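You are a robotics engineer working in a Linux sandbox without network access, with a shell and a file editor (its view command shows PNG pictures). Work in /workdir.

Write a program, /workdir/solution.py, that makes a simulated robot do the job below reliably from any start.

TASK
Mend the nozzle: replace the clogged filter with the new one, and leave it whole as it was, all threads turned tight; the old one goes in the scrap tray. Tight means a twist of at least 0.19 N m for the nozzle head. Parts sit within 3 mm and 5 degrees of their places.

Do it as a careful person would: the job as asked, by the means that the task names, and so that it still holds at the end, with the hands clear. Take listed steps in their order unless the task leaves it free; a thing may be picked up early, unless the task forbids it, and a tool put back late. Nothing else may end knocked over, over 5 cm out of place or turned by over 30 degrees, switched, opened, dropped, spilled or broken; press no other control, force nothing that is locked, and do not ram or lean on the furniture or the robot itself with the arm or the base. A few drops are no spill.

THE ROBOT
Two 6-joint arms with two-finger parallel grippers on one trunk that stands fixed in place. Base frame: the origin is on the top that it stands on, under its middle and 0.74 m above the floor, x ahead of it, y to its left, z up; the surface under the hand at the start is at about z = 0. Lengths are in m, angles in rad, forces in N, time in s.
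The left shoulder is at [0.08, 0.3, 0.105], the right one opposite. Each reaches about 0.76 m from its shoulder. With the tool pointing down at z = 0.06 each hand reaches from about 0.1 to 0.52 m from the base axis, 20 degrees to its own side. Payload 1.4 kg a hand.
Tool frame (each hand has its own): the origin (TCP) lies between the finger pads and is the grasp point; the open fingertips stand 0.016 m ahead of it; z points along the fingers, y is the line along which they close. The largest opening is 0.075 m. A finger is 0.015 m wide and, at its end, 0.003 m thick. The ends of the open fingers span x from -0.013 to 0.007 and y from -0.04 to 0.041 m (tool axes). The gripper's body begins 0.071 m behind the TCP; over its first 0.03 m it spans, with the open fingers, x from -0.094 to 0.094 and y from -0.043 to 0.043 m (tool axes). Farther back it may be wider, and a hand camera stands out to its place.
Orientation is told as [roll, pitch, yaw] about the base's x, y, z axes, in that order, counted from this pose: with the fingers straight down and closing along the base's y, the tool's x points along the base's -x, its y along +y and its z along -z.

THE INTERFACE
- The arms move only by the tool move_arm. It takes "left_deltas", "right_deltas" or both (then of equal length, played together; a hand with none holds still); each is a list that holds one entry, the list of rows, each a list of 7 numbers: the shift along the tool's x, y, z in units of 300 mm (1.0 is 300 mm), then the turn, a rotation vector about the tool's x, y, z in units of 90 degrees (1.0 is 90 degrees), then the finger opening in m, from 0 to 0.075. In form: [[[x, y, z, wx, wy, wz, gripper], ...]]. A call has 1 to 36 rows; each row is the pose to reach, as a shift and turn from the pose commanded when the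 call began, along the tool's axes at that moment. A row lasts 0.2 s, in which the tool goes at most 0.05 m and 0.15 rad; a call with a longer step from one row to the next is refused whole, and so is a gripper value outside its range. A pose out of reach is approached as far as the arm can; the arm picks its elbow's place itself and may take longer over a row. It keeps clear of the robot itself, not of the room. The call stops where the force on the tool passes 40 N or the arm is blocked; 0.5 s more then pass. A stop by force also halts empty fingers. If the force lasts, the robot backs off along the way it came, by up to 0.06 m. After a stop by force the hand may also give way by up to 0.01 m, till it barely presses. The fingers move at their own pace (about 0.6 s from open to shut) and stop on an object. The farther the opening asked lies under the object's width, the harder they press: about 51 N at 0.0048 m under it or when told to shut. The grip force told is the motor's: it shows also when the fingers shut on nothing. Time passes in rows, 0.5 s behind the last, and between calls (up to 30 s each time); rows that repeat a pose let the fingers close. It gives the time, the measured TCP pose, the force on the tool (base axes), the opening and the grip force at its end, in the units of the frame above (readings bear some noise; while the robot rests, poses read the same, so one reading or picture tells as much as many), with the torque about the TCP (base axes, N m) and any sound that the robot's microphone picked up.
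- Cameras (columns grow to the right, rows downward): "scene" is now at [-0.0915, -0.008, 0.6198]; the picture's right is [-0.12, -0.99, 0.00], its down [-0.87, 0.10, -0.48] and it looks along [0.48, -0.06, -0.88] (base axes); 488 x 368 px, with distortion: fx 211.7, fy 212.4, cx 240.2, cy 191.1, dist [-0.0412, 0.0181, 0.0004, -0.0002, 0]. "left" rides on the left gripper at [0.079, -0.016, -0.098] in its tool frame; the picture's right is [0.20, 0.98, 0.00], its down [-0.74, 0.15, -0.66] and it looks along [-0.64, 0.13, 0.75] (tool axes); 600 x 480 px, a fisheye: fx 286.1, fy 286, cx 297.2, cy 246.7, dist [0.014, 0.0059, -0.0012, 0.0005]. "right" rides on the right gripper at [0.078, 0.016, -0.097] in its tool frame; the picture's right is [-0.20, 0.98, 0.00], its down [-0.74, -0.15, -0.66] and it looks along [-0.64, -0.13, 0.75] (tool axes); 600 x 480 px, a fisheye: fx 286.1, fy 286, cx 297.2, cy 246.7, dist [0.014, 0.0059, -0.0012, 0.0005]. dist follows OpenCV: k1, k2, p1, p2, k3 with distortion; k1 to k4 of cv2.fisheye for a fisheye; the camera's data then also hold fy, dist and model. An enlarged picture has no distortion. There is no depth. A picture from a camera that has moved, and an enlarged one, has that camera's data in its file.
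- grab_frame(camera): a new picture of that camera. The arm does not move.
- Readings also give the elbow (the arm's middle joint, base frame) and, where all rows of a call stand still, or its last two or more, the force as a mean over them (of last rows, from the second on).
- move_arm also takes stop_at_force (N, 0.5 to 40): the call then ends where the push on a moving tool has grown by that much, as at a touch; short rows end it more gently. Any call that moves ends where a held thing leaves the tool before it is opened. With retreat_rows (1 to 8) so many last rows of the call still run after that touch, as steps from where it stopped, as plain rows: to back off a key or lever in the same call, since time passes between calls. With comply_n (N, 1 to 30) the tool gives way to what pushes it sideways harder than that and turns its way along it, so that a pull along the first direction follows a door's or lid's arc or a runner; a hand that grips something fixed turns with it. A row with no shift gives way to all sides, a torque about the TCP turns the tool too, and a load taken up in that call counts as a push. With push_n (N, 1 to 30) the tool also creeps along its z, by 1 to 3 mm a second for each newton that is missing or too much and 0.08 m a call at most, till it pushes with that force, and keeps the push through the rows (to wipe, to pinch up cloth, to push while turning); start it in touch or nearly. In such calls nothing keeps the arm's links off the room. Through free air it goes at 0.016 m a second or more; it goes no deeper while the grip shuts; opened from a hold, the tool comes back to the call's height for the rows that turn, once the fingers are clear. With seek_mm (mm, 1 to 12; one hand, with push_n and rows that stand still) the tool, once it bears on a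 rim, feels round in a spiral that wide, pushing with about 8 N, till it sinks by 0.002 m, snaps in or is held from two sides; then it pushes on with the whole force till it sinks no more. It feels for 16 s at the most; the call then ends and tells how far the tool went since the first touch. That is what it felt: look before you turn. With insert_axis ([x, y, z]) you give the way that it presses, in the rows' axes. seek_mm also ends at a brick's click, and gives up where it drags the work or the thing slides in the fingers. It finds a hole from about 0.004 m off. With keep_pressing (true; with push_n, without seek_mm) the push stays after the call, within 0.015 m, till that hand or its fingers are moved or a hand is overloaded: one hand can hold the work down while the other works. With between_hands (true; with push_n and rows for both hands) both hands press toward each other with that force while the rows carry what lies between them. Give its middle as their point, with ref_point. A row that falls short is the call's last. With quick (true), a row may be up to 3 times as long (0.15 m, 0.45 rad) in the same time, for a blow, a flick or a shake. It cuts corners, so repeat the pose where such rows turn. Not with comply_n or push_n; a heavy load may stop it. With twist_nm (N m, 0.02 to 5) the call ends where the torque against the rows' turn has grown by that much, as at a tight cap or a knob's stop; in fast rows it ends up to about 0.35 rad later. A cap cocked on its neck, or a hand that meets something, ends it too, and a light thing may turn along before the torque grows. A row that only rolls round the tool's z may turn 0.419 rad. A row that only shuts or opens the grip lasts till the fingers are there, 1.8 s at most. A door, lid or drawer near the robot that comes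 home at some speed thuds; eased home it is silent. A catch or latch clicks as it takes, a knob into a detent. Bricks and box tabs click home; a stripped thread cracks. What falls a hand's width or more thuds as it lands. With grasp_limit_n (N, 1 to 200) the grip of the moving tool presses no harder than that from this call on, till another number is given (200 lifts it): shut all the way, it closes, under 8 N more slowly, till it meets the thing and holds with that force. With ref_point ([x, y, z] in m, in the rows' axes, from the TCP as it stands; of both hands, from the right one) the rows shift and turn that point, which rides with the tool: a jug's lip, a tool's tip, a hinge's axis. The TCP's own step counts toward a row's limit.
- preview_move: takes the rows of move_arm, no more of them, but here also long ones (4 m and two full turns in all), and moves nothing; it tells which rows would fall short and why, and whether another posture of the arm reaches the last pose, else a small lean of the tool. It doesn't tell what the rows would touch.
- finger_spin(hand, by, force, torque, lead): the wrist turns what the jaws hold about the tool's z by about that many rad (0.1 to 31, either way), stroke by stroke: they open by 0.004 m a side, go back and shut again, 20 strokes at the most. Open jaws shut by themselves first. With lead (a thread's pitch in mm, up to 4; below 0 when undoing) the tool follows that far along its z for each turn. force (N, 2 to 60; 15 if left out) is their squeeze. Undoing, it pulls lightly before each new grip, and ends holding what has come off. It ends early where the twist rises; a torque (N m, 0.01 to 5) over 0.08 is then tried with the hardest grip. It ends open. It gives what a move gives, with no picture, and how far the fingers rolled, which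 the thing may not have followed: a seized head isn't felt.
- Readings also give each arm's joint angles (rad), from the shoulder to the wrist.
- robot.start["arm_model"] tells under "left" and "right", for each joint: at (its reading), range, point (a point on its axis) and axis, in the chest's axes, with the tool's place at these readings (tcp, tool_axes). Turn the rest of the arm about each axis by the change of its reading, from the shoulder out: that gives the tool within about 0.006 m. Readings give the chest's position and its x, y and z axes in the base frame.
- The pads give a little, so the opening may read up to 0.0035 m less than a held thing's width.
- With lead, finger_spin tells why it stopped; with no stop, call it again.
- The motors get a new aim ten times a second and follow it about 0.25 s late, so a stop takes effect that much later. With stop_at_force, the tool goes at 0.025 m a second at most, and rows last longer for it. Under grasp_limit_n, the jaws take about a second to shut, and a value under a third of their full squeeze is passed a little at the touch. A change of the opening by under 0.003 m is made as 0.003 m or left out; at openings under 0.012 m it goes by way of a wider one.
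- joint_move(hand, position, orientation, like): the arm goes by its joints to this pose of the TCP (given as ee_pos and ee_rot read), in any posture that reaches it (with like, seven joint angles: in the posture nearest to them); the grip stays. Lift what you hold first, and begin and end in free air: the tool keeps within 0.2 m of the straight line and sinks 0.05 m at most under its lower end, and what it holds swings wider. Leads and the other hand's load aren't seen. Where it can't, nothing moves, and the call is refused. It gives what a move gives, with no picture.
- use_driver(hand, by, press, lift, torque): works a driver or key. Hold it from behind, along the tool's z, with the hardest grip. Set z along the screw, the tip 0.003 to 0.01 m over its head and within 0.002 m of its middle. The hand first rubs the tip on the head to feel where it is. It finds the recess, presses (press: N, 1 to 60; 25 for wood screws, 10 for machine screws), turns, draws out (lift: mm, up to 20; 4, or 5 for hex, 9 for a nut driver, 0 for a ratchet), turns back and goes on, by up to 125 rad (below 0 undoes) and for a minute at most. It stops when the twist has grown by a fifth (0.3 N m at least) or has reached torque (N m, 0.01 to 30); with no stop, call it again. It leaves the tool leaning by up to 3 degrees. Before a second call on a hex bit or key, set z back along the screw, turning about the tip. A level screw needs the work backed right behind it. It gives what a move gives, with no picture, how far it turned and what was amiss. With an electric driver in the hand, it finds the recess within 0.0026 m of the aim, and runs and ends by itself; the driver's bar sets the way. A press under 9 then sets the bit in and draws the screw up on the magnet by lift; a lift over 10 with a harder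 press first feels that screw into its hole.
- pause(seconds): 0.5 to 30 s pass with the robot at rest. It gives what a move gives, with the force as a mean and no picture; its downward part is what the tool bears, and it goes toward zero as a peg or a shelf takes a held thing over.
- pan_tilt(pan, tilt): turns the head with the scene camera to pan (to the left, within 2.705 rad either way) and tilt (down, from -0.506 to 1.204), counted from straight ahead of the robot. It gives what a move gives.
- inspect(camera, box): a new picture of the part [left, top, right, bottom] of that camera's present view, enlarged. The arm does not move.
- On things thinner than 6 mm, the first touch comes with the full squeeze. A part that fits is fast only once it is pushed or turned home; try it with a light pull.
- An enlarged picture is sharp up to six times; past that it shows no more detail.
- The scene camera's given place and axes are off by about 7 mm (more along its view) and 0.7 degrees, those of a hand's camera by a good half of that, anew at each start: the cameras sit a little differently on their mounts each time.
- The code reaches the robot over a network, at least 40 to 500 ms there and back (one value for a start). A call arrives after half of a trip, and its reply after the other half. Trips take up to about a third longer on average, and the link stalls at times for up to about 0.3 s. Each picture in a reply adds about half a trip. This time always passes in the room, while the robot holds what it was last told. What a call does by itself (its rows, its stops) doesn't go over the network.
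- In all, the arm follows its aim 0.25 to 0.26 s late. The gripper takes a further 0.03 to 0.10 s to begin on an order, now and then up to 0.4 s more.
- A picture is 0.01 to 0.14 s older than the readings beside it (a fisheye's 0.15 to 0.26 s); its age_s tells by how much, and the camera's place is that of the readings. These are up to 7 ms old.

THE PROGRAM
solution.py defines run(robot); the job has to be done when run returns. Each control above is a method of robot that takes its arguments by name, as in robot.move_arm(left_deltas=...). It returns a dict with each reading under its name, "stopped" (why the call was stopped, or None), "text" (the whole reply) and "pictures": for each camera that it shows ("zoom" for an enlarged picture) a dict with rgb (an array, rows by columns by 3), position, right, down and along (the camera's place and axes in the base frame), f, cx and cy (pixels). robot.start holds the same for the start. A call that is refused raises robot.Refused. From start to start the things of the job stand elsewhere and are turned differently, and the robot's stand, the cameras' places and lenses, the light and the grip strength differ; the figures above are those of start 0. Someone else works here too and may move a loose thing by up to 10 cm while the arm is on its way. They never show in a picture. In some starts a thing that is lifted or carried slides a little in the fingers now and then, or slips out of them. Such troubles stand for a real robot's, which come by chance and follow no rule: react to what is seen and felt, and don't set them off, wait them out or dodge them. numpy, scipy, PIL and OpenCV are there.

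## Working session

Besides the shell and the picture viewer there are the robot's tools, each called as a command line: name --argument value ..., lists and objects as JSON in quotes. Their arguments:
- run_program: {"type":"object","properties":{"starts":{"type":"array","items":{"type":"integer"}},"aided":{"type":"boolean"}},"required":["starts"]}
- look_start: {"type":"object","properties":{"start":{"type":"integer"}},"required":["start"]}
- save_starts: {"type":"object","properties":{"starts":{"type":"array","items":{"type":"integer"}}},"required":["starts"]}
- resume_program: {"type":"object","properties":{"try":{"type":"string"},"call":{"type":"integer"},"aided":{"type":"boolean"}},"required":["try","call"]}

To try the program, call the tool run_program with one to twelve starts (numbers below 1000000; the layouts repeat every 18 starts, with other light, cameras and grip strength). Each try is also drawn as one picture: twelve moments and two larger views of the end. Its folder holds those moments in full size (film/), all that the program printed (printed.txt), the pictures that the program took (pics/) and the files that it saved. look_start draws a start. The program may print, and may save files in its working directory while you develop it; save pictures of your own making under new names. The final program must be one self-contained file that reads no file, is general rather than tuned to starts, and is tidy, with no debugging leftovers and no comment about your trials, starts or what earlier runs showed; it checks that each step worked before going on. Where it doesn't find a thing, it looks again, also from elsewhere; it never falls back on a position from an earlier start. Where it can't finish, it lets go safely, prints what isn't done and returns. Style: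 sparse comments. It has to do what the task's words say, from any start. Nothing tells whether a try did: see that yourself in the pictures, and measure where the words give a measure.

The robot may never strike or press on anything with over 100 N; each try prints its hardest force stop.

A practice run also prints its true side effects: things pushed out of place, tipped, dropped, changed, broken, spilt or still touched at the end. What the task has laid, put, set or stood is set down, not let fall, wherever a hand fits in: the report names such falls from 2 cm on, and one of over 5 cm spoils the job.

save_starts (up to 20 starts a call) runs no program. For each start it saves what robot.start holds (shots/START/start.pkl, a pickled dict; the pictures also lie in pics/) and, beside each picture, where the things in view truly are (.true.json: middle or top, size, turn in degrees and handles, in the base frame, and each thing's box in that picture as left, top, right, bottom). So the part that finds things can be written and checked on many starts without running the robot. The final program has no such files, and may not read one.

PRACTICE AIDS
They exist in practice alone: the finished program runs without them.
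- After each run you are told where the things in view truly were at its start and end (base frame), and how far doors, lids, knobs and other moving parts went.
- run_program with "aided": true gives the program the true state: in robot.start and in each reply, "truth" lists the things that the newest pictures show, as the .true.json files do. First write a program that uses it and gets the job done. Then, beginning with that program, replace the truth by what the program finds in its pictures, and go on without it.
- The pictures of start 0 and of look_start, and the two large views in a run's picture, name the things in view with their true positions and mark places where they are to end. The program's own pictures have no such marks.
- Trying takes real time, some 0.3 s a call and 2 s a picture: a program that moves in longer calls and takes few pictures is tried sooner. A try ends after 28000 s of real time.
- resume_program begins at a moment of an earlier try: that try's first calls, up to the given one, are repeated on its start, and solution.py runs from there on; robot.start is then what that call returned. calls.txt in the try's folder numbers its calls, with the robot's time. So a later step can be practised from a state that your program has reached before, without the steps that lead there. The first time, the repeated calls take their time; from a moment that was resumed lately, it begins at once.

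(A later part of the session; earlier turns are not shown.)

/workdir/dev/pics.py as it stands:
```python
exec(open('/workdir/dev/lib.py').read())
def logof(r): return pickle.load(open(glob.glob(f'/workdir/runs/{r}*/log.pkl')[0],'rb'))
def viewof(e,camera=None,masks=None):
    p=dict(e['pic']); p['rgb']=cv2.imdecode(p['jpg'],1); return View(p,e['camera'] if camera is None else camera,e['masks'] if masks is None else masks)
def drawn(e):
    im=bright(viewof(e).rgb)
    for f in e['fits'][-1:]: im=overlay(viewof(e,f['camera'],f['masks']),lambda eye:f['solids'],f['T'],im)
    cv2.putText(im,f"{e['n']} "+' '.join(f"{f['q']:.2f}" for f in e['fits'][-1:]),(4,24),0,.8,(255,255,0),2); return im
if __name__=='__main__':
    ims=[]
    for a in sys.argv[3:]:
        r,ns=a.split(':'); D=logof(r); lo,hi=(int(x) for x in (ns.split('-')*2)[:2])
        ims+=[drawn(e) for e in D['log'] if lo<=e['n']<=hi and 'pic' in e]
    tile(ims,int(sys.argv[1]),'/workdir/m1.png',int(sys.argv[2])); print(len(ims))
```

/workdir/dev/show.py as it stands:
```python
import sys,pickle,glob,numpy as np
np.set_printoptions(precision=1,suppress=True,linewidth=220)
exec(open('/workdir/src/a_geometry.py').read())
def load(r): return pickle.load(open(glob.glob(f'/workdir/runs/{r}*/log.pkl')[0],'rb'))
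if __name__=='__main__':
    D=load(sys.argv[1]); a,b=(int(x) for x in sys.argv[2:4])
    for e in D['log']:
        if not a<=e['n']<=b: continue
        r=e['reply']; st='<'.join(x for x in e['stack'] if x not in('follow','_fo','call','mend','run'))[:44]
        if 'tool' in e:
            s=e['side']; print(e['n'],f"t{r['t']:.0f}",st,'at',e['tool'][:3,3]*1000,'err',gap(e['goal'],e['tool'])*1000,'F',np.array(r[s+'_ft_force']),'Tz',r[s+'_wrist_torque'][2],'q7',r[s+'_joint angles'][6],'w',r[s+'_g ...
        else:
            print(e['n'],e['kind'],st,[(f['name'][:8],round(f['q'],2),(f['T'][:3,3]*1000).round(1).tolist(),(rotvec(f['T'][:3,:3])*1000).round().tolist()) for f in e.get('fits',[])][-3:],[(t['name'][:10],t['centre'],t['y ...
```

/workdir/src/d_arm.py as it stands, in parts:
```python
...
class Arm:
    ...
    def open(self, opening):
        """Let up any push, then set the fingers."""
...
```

View /workdir/start0/pics/000_scene.png

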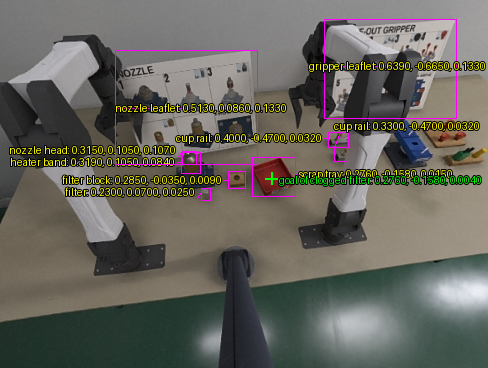

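```bash
cd /workdir; cat /tmp/h.py; cat old/src1/e_bench.py | head -150; ls runs; ls runs/016_start30; python - <<'E'
import pickle
D=pickle.load(open('runs/016_start30/log.pkl','rb'))
print(D['start'].keys())
for t in D['start']['truth']: print(t)
E
```

```text
exec(open('/workdir/dev/pics.py').read().split("if __name__")[0])
import time
class R: pass
_loc=View.locate
def loc(s,*a,**k):
    r=_loc(s,*a,**k); s.last=r; return r
View.locate=loc
ims=[]
for r in sys.argv[1:]:
    D=logof(r); R.start=D['start']; F=Finder(R)
    es=[e for e in D['log'] if 'pic' in e and 'survey' in e['stack'] and e['kind']=='inspect']; es=[e for e in es if e['n']<es[0]['n']+12]
    vs=[viewof(e) for e in es]
    F.plan=F.first=P=Plan(vs,F.bare); im=bright(P.rgb)
    tr=lambda n:np.array([t['centre'] for t in D['start']['truth'] if t['name']==n and 'centre' in t][0])
    out=[]
    for th,n in((F.fixture,'nozzle head'),(F.tray,'scrap tray'),(F.new,'filter')):
        t=time.time(); C=F.candidates(P,th); qs={id(T):round(float(q),2) for q,T in P.ranked}
        other=max([q for T,q in P.last if norm((th.middle(T)-tr(n))[:2])>.03]+[0])
        out.append(([(round(qs[id(T)],2),round(norm((th.middle(T)-tr(n))[:2])*1000)) for T in C],round(other,2),round(time.time()-t,1)))
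        for T in C: im=overlay(P,th.model,T,im)
        if C: F.set_nozzle(C[0]) if th is F.fixture else setattr(th,'place',C[0])
    F.chart(); print(r,*out)
    for p in F.clutter[::3]: cv2.circle(im,tuple(P.pixels(p*[1,1,0]).astype(int)),1,(0,0,255) if p[2]<.021 else (255,0,255),-1)
    for g in F.free_places(F.band,[F.left]): cv2.circle(im,tuple(P.pixels(g[0][:3,3]).astype(int)),24,(255,255,0),2)
    ims.append(im)
tile(ims,3,'/workdir/m1.png',640)


class Thing:
    """Something upright on the table or in the nozzle; its place is the pose of its foot."""

    def __init__(self, name, model, radius, height, seat=0., grip=0., leans=()):
        self.name, self.model, self.radius, self.height = name, model, radius, height
        self.seat, self.grip, self.leans = seat, grip, leans
        self.place = None


def levelled(T, height=0.):
    return pose((*T[:2, 3], height), heading(T[:3, 0]) * UP)


def clearance(points, posts):
    """Least distance of points from upright cylinders, each given as x, y, radius and top."""
    beside = norm(points[:, None, :2] - posts[:, :2], axis=2) - posts[:, 2]
    above = points[:, None, 2] - posts[:, 3]
    return np.where((beside > 0) & (above > 0), np.hypot(beside, above), np.maximum(beside, above)).min()


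class Bench:
    """What is known of the things, and how the hands move among them."""

    def __init__(self, robot):
        self.robot = robot
        self.left, self.right = Arm(robot, 'left'), Arm(robot, 'right')
        self.band = Thing('heater band', band_model, .0245, .044, .062, .026, (.3, .15, .45))
        self.head = Thing('nozzle head', head_model, .02, .066, .074, .018, (0., .15, .3, .45))
        self.old, self.new = (Thing(name, filter_model, .01, .05, .054, .042, (.15, .3, .45, .6))
                              for name in ('clogged filter', 'new filter'))
        self.tray = Thing('scrap tray', tray_model, .078, .03)
        self.things = [self.band, self.head, self.old, self.new, self.tray]
        self.stack = [self.old, self.head, self.band]
        self.nozzle = None

    def set_nozzle(self, T):
        self.nozzle = T
        for thing in self.stack:
            yaw = heading((T if thing.place is None else thing.place)[:3, 0]) - heading(T[:3, 0])
            thing.place = T @ pose(thing.seat * UP, yaw * UP)

    def posts(self, apart=None):
        """Upright cylinders round what a hand must not meet, but for any that stand at one place."""
        posts = [(0, 0, .03, .7), (0, 0, .05, .03)]
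        if self.nozzle is not None:
            posts += [(*self.nozzle[:2, 3], radius, top) for radius, top in ((.08, .02), (.05, .042), (.03, .083))]
        for thing in self.things:
            if thing.place is not None and thing not in (self.left.load, self.right.load):
                posts.append((*thing.place[:2, 3], thing.radius, thing.place[2, 3] + thing.height))
        posts = np.array(posts)
        return posts if apart is None else posts[norm(posts[:, :2] - apart[:2, 3], axis=1) > .03]

    def travel(self, arm, goal):
        """Go to a pose by the lowest way that keeps clear of everything."""
        if goal is None:
            raise Trouble(f'a place is out of reach of the {arm.side} arm')
        ends, end = (arm.target, goal), arm.reach(goal)
        points, posts = arm.bulk(), self.posts()

        def room(path):
            return min(clearance(apply(arm.forward(q), points), posts) for q in path)

        lows = [apply(T, points)[:, 2].min() for T in ends]
        near = norm(gap(*ends)[:2]) < .02
        wanted = min(.025, room([arm.aim, end]) - .004)
        for level in (0., .085, .11, .14, .17, .2)[0 if near else 1:]:
            vias = [arm.lifted(T, level - low) for T, low in zip(ends, lows) if low < level]
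            if all(T is not None for T in vias):
                corners = [arm.reach(T) for T in vias for _ in range(2)] + [end]
                if room([q for a, b in zip([arm.aim] + corners, corners) for q in arm.sweep(a, b)]) > wanted:
                    arm.follow(corners)
                    return
        raise Trouble(f'there is no free way for the {arm.side} arm')

    def rest(self, arm):
        """Draw the hand back to its own side, out of the head camera's view of the work."""
        bearing = .8 * np.sign(arm.base[1])
        goal = grasp_pose(arm.base + (.2 * np.cos(bearing), .2 * np.sin(bearing), .16), bearing, .1)
        if norm(gap(arm.target, goal)[:3]) > .02:
            self.travel(arm, goal)

    def stance(self, arm, thing, held, place, turns, rise=.03):
        """The easiest turn of a place about its axis that lets the hand come down on it, or None."""
        points, posts = arm.bulk(2 * thing.radius + .03), self.posts(place)
        options = []
        for turn in turns:
            T = spun(place, turn) @ inv(held)
            q = arm.solve(T)
            room = clearance(apply(T, points), posts)
            if q is not None and room > .005 and arm.solve(moved(T, rise * UP)) is not None:
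                options.append((abs(q[5]) + 60 * max(.03 - room, 0), turn))
        return min(options)[1] if options else None

    def calibrate(self, arm):
        """Find how the camera sits by the fingertips, and the joints' errors by views of the nozzle."""
        arm.open(.04)
        view = arm.look(apply(arm.tool, PAD), .05)
        view.camera, view.masks = arm.mount, []
        model = fingertip_model(arm.width)
        shifts = np.vstack([grid(.011, .0015) + z * UP for z in np.arange(-.0105, .011, .0015)])
        T = pose(shifts[view.match(model, np.eye(4), shifts, view.slopes(2.5)).argmax()])
        T, quality = view.fit(model, T, .006, .002, (7, 5, 3, 2, 2), np.eye(4))
        if quality < .5:
            raise Trouble(f'the {arm.side} camera does not show its fingertips')
        arm.mount = inv(T) @ arm.mount
        arm.open(WIDE)

        start, sights = levelled(self.nozzle), []
        for turn in (0, 1.4, -1.4, .7, -.7):
            if len(sights) == 3:
                break
            T = grasp_pose(start[:3, 3] + .13 * UP, arm.bearing(start[:3, 3]) + turn)
            self.travel(arm, arm.lifted(T, .05))
            seen = self.nozzle_from(arm, .035, .02, .06)
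            if seen is not None:
                sights.append((arm.joints, inv(arm.tool) @ seen @ pose(.05 * UP)))
        if len(sights) < 2:
            raise Trouble(f'the {arm.side} camera does not show the nozzle')

        def misses(x):
            nozzle = moved(start, (*x[9:11], .05), x[11] * UP)
            seen = [gap(nozzle, arm.chain(q + x[:6])[0] @ pose(turn=x[6:9]) @ T) for q, T in sights]
            return np.r_[np.ravel(seen / np.repeat([.0007, .007], 3)), x / np.repeat([.03, .006, .012, .03], [6, 3, 2, 1])]

        x = least_squares(misses, np.zeros(12), loss='soft_l1', x_scale=.01, jac='3-point').x
        arm.offsets, arm.mount, arm.calibrated = x[:6], pose(turn=x[6:9]) @ arm.mount, True
        self.set_nozzle(moved(start, (*x[9:11], 0), x[11] * UP))

    def nozzle_from(self, arm, span, shift, turn):
        view = arm.look(self.nozzle[:3, 3] + .05 * UP, .105)
        T, quality = view.locate(nozzle_model(len(self.stack)), levelled(self.nozzle), span, shift, turn)
        return T if quality > .45 else None

    def see(self, arm, thing, span=.03):
        """Look for a thing near its known place, and note where it is now."""
        if thing in self.stack or thing is None:
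            T = self.nozzle_from(arm, .01, .005, .01)
            if T is not None:
                self.set_nozzle(T)
            return T is not None
        view = arm.look(thing.place[:3, 3] + thing.height / 2 * UP, thing.radius + .025 + span)
        turn = (.012, .012, .2 if thing in (self.band, self.tray) else 1e-4)
        T, quality = view.locate(thing.model, levelled(thing.place, thing.place[2, 3]), span, .006, turn)
        if quality > .5:
            thing.place = T
        return quality > .5

    def see_load(self, arm):
002_start1
003_start2
004_start2
005_start2
006_start2
007_start2
008_start2
009_start2
010_start2
011_start0
011_start1
011_start10
011_start3
011_start4
011_start5
011_start7
011_start9
012_start2
013_start2
014_start2
015_start2
016_start18
016_start19
016_start22
016_start24
016_start29
016_start30
016_start34
016_start35
017_start18
017_start22
017_start29
calls.txt
film
film.png
log.pkl
pics
printed.txt
solution.py
dict_keys(['stopped', 'text', 't', 'left_ee_pos', 'left_ee_rot', 'left_ft_force', 'left_wrist_torque', 'left_grip_width', 'left_finger_force', 'left_joint angles', 'left_elbow', 'right_ee_pos', 'right_ee_rot', 'right_ft_force', 'right_wrist_torque', 'right_grip_width', 'right_finger_force', 'right_joint angles', 'right_elbow', 'chest position', 'chest axes', 'head pan, tilt', 'truth', 'pictures', 'arm_model'])
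{'name': 'filter', 'centre': [0.398, -0.043, 0.025], 'size': [0.02, 0.02, 0.05], 'yaw': 153.0, 'tilt': 0, 'foot_top_z': [0.0, 0.05]}
{'name': 'heater band', 'centre': [0.319, 0.105, 0.084], 'size': [0.049, 0.056, 0.044], 'yaw': -90.0, 'tilt': 0, 'foot_top_z': [0.062, 0.106]}
{'name': 'nozzle head', 'centre': [0.315, 0.105, 0.107], 'size': [0.04, 0.04, 0.066], 'yaw': -90.0, 'tilt': 0, 'foot_top_z': [0.074, 0.14]}
{'name': 'scrap tray', 'top': [0.402, -0.153, 0.004], 'size': [0.104, 0.104], 'yaw': -66.0}
{'name': 'scrap tray', 'centre': [0.402, -0.153, 0.015], 'size': [0.11, 0.11, 0.03], 'yaw': -66.0, 'tilt': 0, 'foot_top_z': [0.0, 0.03]}
{'name': 'cup rail', 'centre': [0.4, -0.47, 0.032], 'size': [0.13, 0.02, 0.063], 'yaw': -90.0, 'tilt': 0, 'foot_top_z': [0.0, 0.063]}
{'name': 'cup rail', 'centre': [0.33, -0.47, 0.032], 'size': [0.13, 0.02, 0.063], 'yaw': -90.0, 'tilt': 0, 'foot_top_z': [0.0, 0.063]}
{'name': 'thumb nut', 'centre': [0.26, -0.435, 0.008], 'size': [0.024, 0.024, 0.015], 'yaw': -90.0, 'tilt': 0, 'foot_top_z': [0.0, 0.015]}
{'name': 'thumb nut', 'centre': [0.26, -0.505, 0.008], 'size': [0.024, 0.024, 0.015], 'yaw': -90.0, 'tilt': 0, 'foot_top_z': [0.0, 0.015]}
{'name': 'filter block', 'centre': [0.285, -0.035, 0.009], 'size': [0.05, 0.05, 0.018], 'yaw': -90.0, 'tilt': 0, 'foot_top_z': [0.0, 0.018]}
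{'name': 'nozzle leaflet', 'centre': [0.614, -0.012, 0.133], 'size': [0.42, 0.193, 0.265], 'yaw': -89.0, 'tilt': 0, 'foot_top_z': [0.0, 0.265]}
{'name': 'gripper leaflet', 'centre': [0.639, -0.665, 0.133], 'size': [0.42, 0.193, 0.265], 'yaw': -90.0, 'tilt': 0, 'foot_top_z': [0.0, 0.265]}
```

```bash
cd /workdir; grep -n "def follow" -A48 old/src1/d_arm.py; cat runs/016_start19/printed.txt | head -30; python dev/show.py 016_start19 0 999 | grep -n -i "tighten" | tail -32 | cut -c1-260
```

```text
102:    def follow(self, corners, step=.025, turn=.13, **options):
103-        """Move through these joint angles; True if a stop that was asked for ended it."""
104-        path = [q for a, b in zip([self.aim] + corners, corners) for q in self.sweep(a, b, step, turn)]
105-        for i in range(0, len(path), 34):
106-            part = path[i:i + 34]
107-            back = inv(self.chain(self.aim)[0])
108-            steps = [back @ self.chain(q)[0] for q in part + part[-1:] * 2]
109-            rows = [np.r_[D[:3, 3] / .3, rotvec(D[:3, :3]) * 2 / np.pi, self.opening].tolist() for D in steps]
110-            self.reading = self.robot.move_arm(**{self.side + '_deltas': [rows]}, **options)
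111-            stopped = self.reading['stopped']
112-            self.aim = self.joints if stopped else part[-1]
113-            if self.load and self.width < 2 * self.load.radius - .008:
114-                load, self.load = self.load, None
115-                raise Trouble(f'the {load.name} slipped out of the fingers')
116-            if stopped and 'twist_nm' not in options:
117-                raise Trouble(f'the {self.side} arm was stopped: {stopped}')
118-            if stopped:
119-                return True
120-        return False
121-
122-    def reach(self, T):
123-        q = self.solve(T, .02)
124-        if q is None:
125-            raise Trouble(f'a pose is out of reach of the {self.side} arm')
126-        return q
127-
128-    def straight(self, T, step=.015):
129-        start, goal = self.target, self.reach(T)
130-        way = gap(start, T)
131-        count = int(max(norm(way[:3]) / step, norm(way[3:]) / .1)) + 1
132-        corners = [self.solve(moved(start, *np.split(way * i / count, 2)), 0) for i in range(1, count)]
133-        self.follow([q for q in corners if q is not None] + [goal])
134-
135-    def settle(self, T, within=.001):
136-        """Go to a pose, and push on against the joints' sag and friction till the readings agree."""
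137-        if abs(gap(self.target, T)).max() > 2e-4:
138-            self.straight(T)
139-        goal = self.aim
140-        for attempt in range(8):
141-            miss = gap(self.tool, T)
142-            if norm(miss[:2]) < within and abs(miss[2]) < 1.5 * within and norm(miss[3:]) < 12 * within:
143-                return
144-            self.follow([goal + np.clip(goal - self.joints, -.04, .04) * (1 if attempt < 4 else .6)])
145-            self.aim = goal
146-
147-    def lower(self, T):
148-        """Go down to a pose and on till the load bears; tells how far above the pose that was."""
149-        self.straight(T, .008)
150-        for _ in range(6):
tight 7 [0.07 0.11 0.09 0.08 0.1  0.06 0.08] [0.   0.18 0.28 0.34]
calls 241 cpu 7
183:183 t388 shut<grip<regrip<tighten at [311.7 107.8 106.7] err [ 0.  -1.1 -0.  -5.7 -4.4  2.6] F [ 3.8 -2.2  0.9] Tz -0.07 q7 1.616 w 0.0393 
184:184 t396 tighten at [313.4 109.1 106.7] err [  0.5  -1.5   4.  -10.8  -7.8  10.6] F [ 4.6 -4.8  5.6] Tz 0.11 q7 -1.604 w 0.0391 
185:185 t398 open<regrip<tighten at [312.8 109.2 106.6] err [ -0.   -1.3   3.9 -10.8  -5.   10.6] F [-0.2  0.4  0.1] Tz -0.03 q7 -1.604 w 0.0582 
186:186 t405 regrip<tighten at [312.2 108.9 106.7] err [ 0.5 -0.1 -0.   1.9  2.8  1.6] F [ 4.  -2.   2.2] Tz -0.05 q7 1.613 w 0.0582 
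187:187 t407 shut<grip<regrip<tighten at [312.4 108.4 106.3] err [ 0.7 -0.6 -0.4  0.2 -4.3  2.6] F [ 4.  -1.9  1.2] Tz -0.08 q7 1.616 w 0.0395 
188:188 t415 tighten at [312.2 108.3 106.3] err [ -0.7  -2.3   3.6 -22.1   6.3  19.5] F [ 4.2 -3.   3.6] Tz 0.09 q7 -1.6 w 0.0397 
189:189 t417 open<regrip<tighten at [312.  108.1 105.7] err [ -0.9  -2.5   3.  -22.1   9.2  19.6] F [ 0.3 -0.1 -0.3] Tz 0.06 q7 -1.6 w 0.0575 
190:190 t424 regrip<tighten at [311.3 109.8 107. ] err [-0.4  0.8  0.3  1.6 -1.7  4.6] F [ 0.7 -1.1  1. ] Tz -0.02 q7 1.616 w 0.0575 
191:191 t426 shut<grip<regrip<tighten at [312.6 109.  106.5] err [ 0.9  0.1 -0.2 -1.3 -6.9  6.6] F [ 4.5 -3.7  1.7] Tz -0.07 q7 1.618 w 0.0389 
192:192 t434 tighten at [311.8 107.5 106.7] err [ -1.1  -3.1   4.  -28.5  12.6  14.5] F [ 5.6 -4.6  5.8] Tz 0.08 q7 -1.607 w 0.0384 
193:193 t436 open<regrip<tighten at [311.7 108.2 106.1] err [ -1.2  -2.4   3.4 -26.4  16.1  16.6] F [0.2 0.2 0.2] Tz 0.01 q7 -1.607 w 0.0575 
194:194 t443 regrip<tighten at [311.5 108.5 106.8] err [-0.2 -0.5  0.1  0.9  1.1 -7.4] F [ 3.6 -2.5  1.1] Tz -0.04 q7 1.606 w 0.0575 
195:195 t445 shut<grip<regrip<tighten at [312.4 108.8 106.6] err [ 0.7 -0.2 -0.1 -0.1 -0.7  2.6] F [ 4.5 -4.3  1.4] Tz -0.07 q7 1.614 w 0.0393 
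196:196 t453 tighten at [312.6 108.7 106.1] err [ -0.2  -1.9   3.4 -14.3   1.4  17.6] F [ 3.6 -4.   4.8] Tz 0.1 q7 -1.599 w 0.0393 
197:197 t455 open<regrip<tighten at [312.6 109.1 106.3] err [ -0.3  -1.4   3.6 -15.    3.5  21.6] F [ 0.2 -0.4 -0.3] Tz 0.01 q7 -1.597 w 0.0582 
198:198 t462 regrip<tighten at [311.7 109.1 105.8] err [ 0.   0.1 -0.9  1.4  1.9  2.6] F [ 3.7 -2.7  0.3] Tz -0.03 q7 1.614 w 0.0582 
199:199 t463 shut<grip<regrip<tighten at [312.6 108.6 106.4] err [ 0.9 -0.4 -0.3 -1.6 -3.3  4.6] F [ 2.7 -2.5 -0.3] Tz -0.1 q7 1.616 w 0.0395 
200:200 t471 tighten at [312.5 108.5 105.3] err [ -0.4  -2.1   2.6 -19.3   6.3  17.6] F [ 2.7 -3.   3. ] Tz 0.06 q7 -1.602 w 0.0395 
201:201 t473 open<regrip<tighten at [312.  108.9 105.2] err [ -0.8  -1.7   2.5 -20.7  10.6  19.6] F [-0.5  0.5  1.1] Tz 0.01 q7 -1.602 w 0.0586 
202:202 t480 regrip<tighten at [312.5 108.7 107.7] err [ 0.8 -0.3  1.  -1.6 -3.3 -0.4] F [ 3.8 -2.3  1.3] Tz -0.05 q7 1.611 w 0.0586 
203:203 t482 shut<grip<regrip<tighten at [312.8 108.5 107.7] err [ 1.1 -0.5  1.  -2.1 -4.2  1.6] F [ 4.5 -2.7  1.7] Tz -0.08 q7 1.613 w 0.0386 
204:204 t490 tighten at [312.5 108.5 106.7] err [ -0.4  -2.1   4.  -17.9   4.9  18.6] F [ 2.2 -1.9  2.9] Tz 0.08 q7 -1.6 w 0.0386 
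205:205 t492 open<regrip<tighten at [312.  108.  106.5] err [ -0.8  -2.5   3.8 -20.7   7.8  18.6] F [-0.2 -0.5 -0.1] Tz -0.03 q7 -1.6 w 0.0578 
206:206 t499 regrip<tighten at [312.8 107.8 107.5] err [ 1.1 -1.2  0.8 -1.6 -3.3 -4.4] F [ 4.2 -2.6  0.5] Tz -0.01 q7 1.609 w 0.0578 
207:207 t501 shut<grip<regrip<tighten at [312.2 108.2 107.3] err [ 0.5 -0.8  0.6 -0.1 -0.7 -2.4] F [ 2.1 -2.   0.3] Tz -0.05 q7 1.611 w 0.0395 
208:208 t505 tighten at [312.4 107.5 107.5] err [  -0.5   -3.1    4.8  -22.7    5.6 2874.5] F [ 3.3 -0.2  2.1] Tz -0.15 q7 1.009 w 0.0395 stopped in row 8 (left hand): the torque grew by the amount asked; the commanded pose is now the measured one
209:209 t506 open<regrip<tighten at [312.4 107.6 107.5] err [-0.   0.1 -0.   0.  -0.  -2. ] F [1.9 0.  0.6] Tz -0.02 q7 1.007 w 0.0575 
210:210 t509 regrip<tighten at [310.8 108.2 104. ] err [ -0.9  -0.8  -2.7   6.9  16.  -10.4] F [ 4.2 -2.8  1.9] Tz -0.05 q7 1.604 w 0.0575 
211:211 t510 shut<grip<regrip<tighten at [312.1 107.5 104.3] err [ 0.4 -1.5 -2.4  1.1  5.5 -0.4] F [ 4.3 -2.7  2.3] Tz -0.06 q7 1.614 w 0.0389 
212:212 t512 tighten at [311.9 107.5 103.7] err [ 0.3 -1.5 -3.   1.3  5.4 44.6] F [ 1.7 -3.3 -0.1] Tz 0.26 q7 1.599 w 0.0389 
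213:213 t513 tighten at [311.9 107.3 104.2] err [ 0.3 -1.7 -2.5 -3.2 -0.2 55.6] F [-1.4 -1.7  0.5] Tz 0.36 q7 1.55 w 0.0389 
214:214 t514 tighten at [311.2 107.9 103.8] err [-0.3 -1.2 -2.9 -2.1  1.5 59.6] F [-3.1 -1.   0.2] Tz 0.42 q7 1.494 w 0.0389 
```

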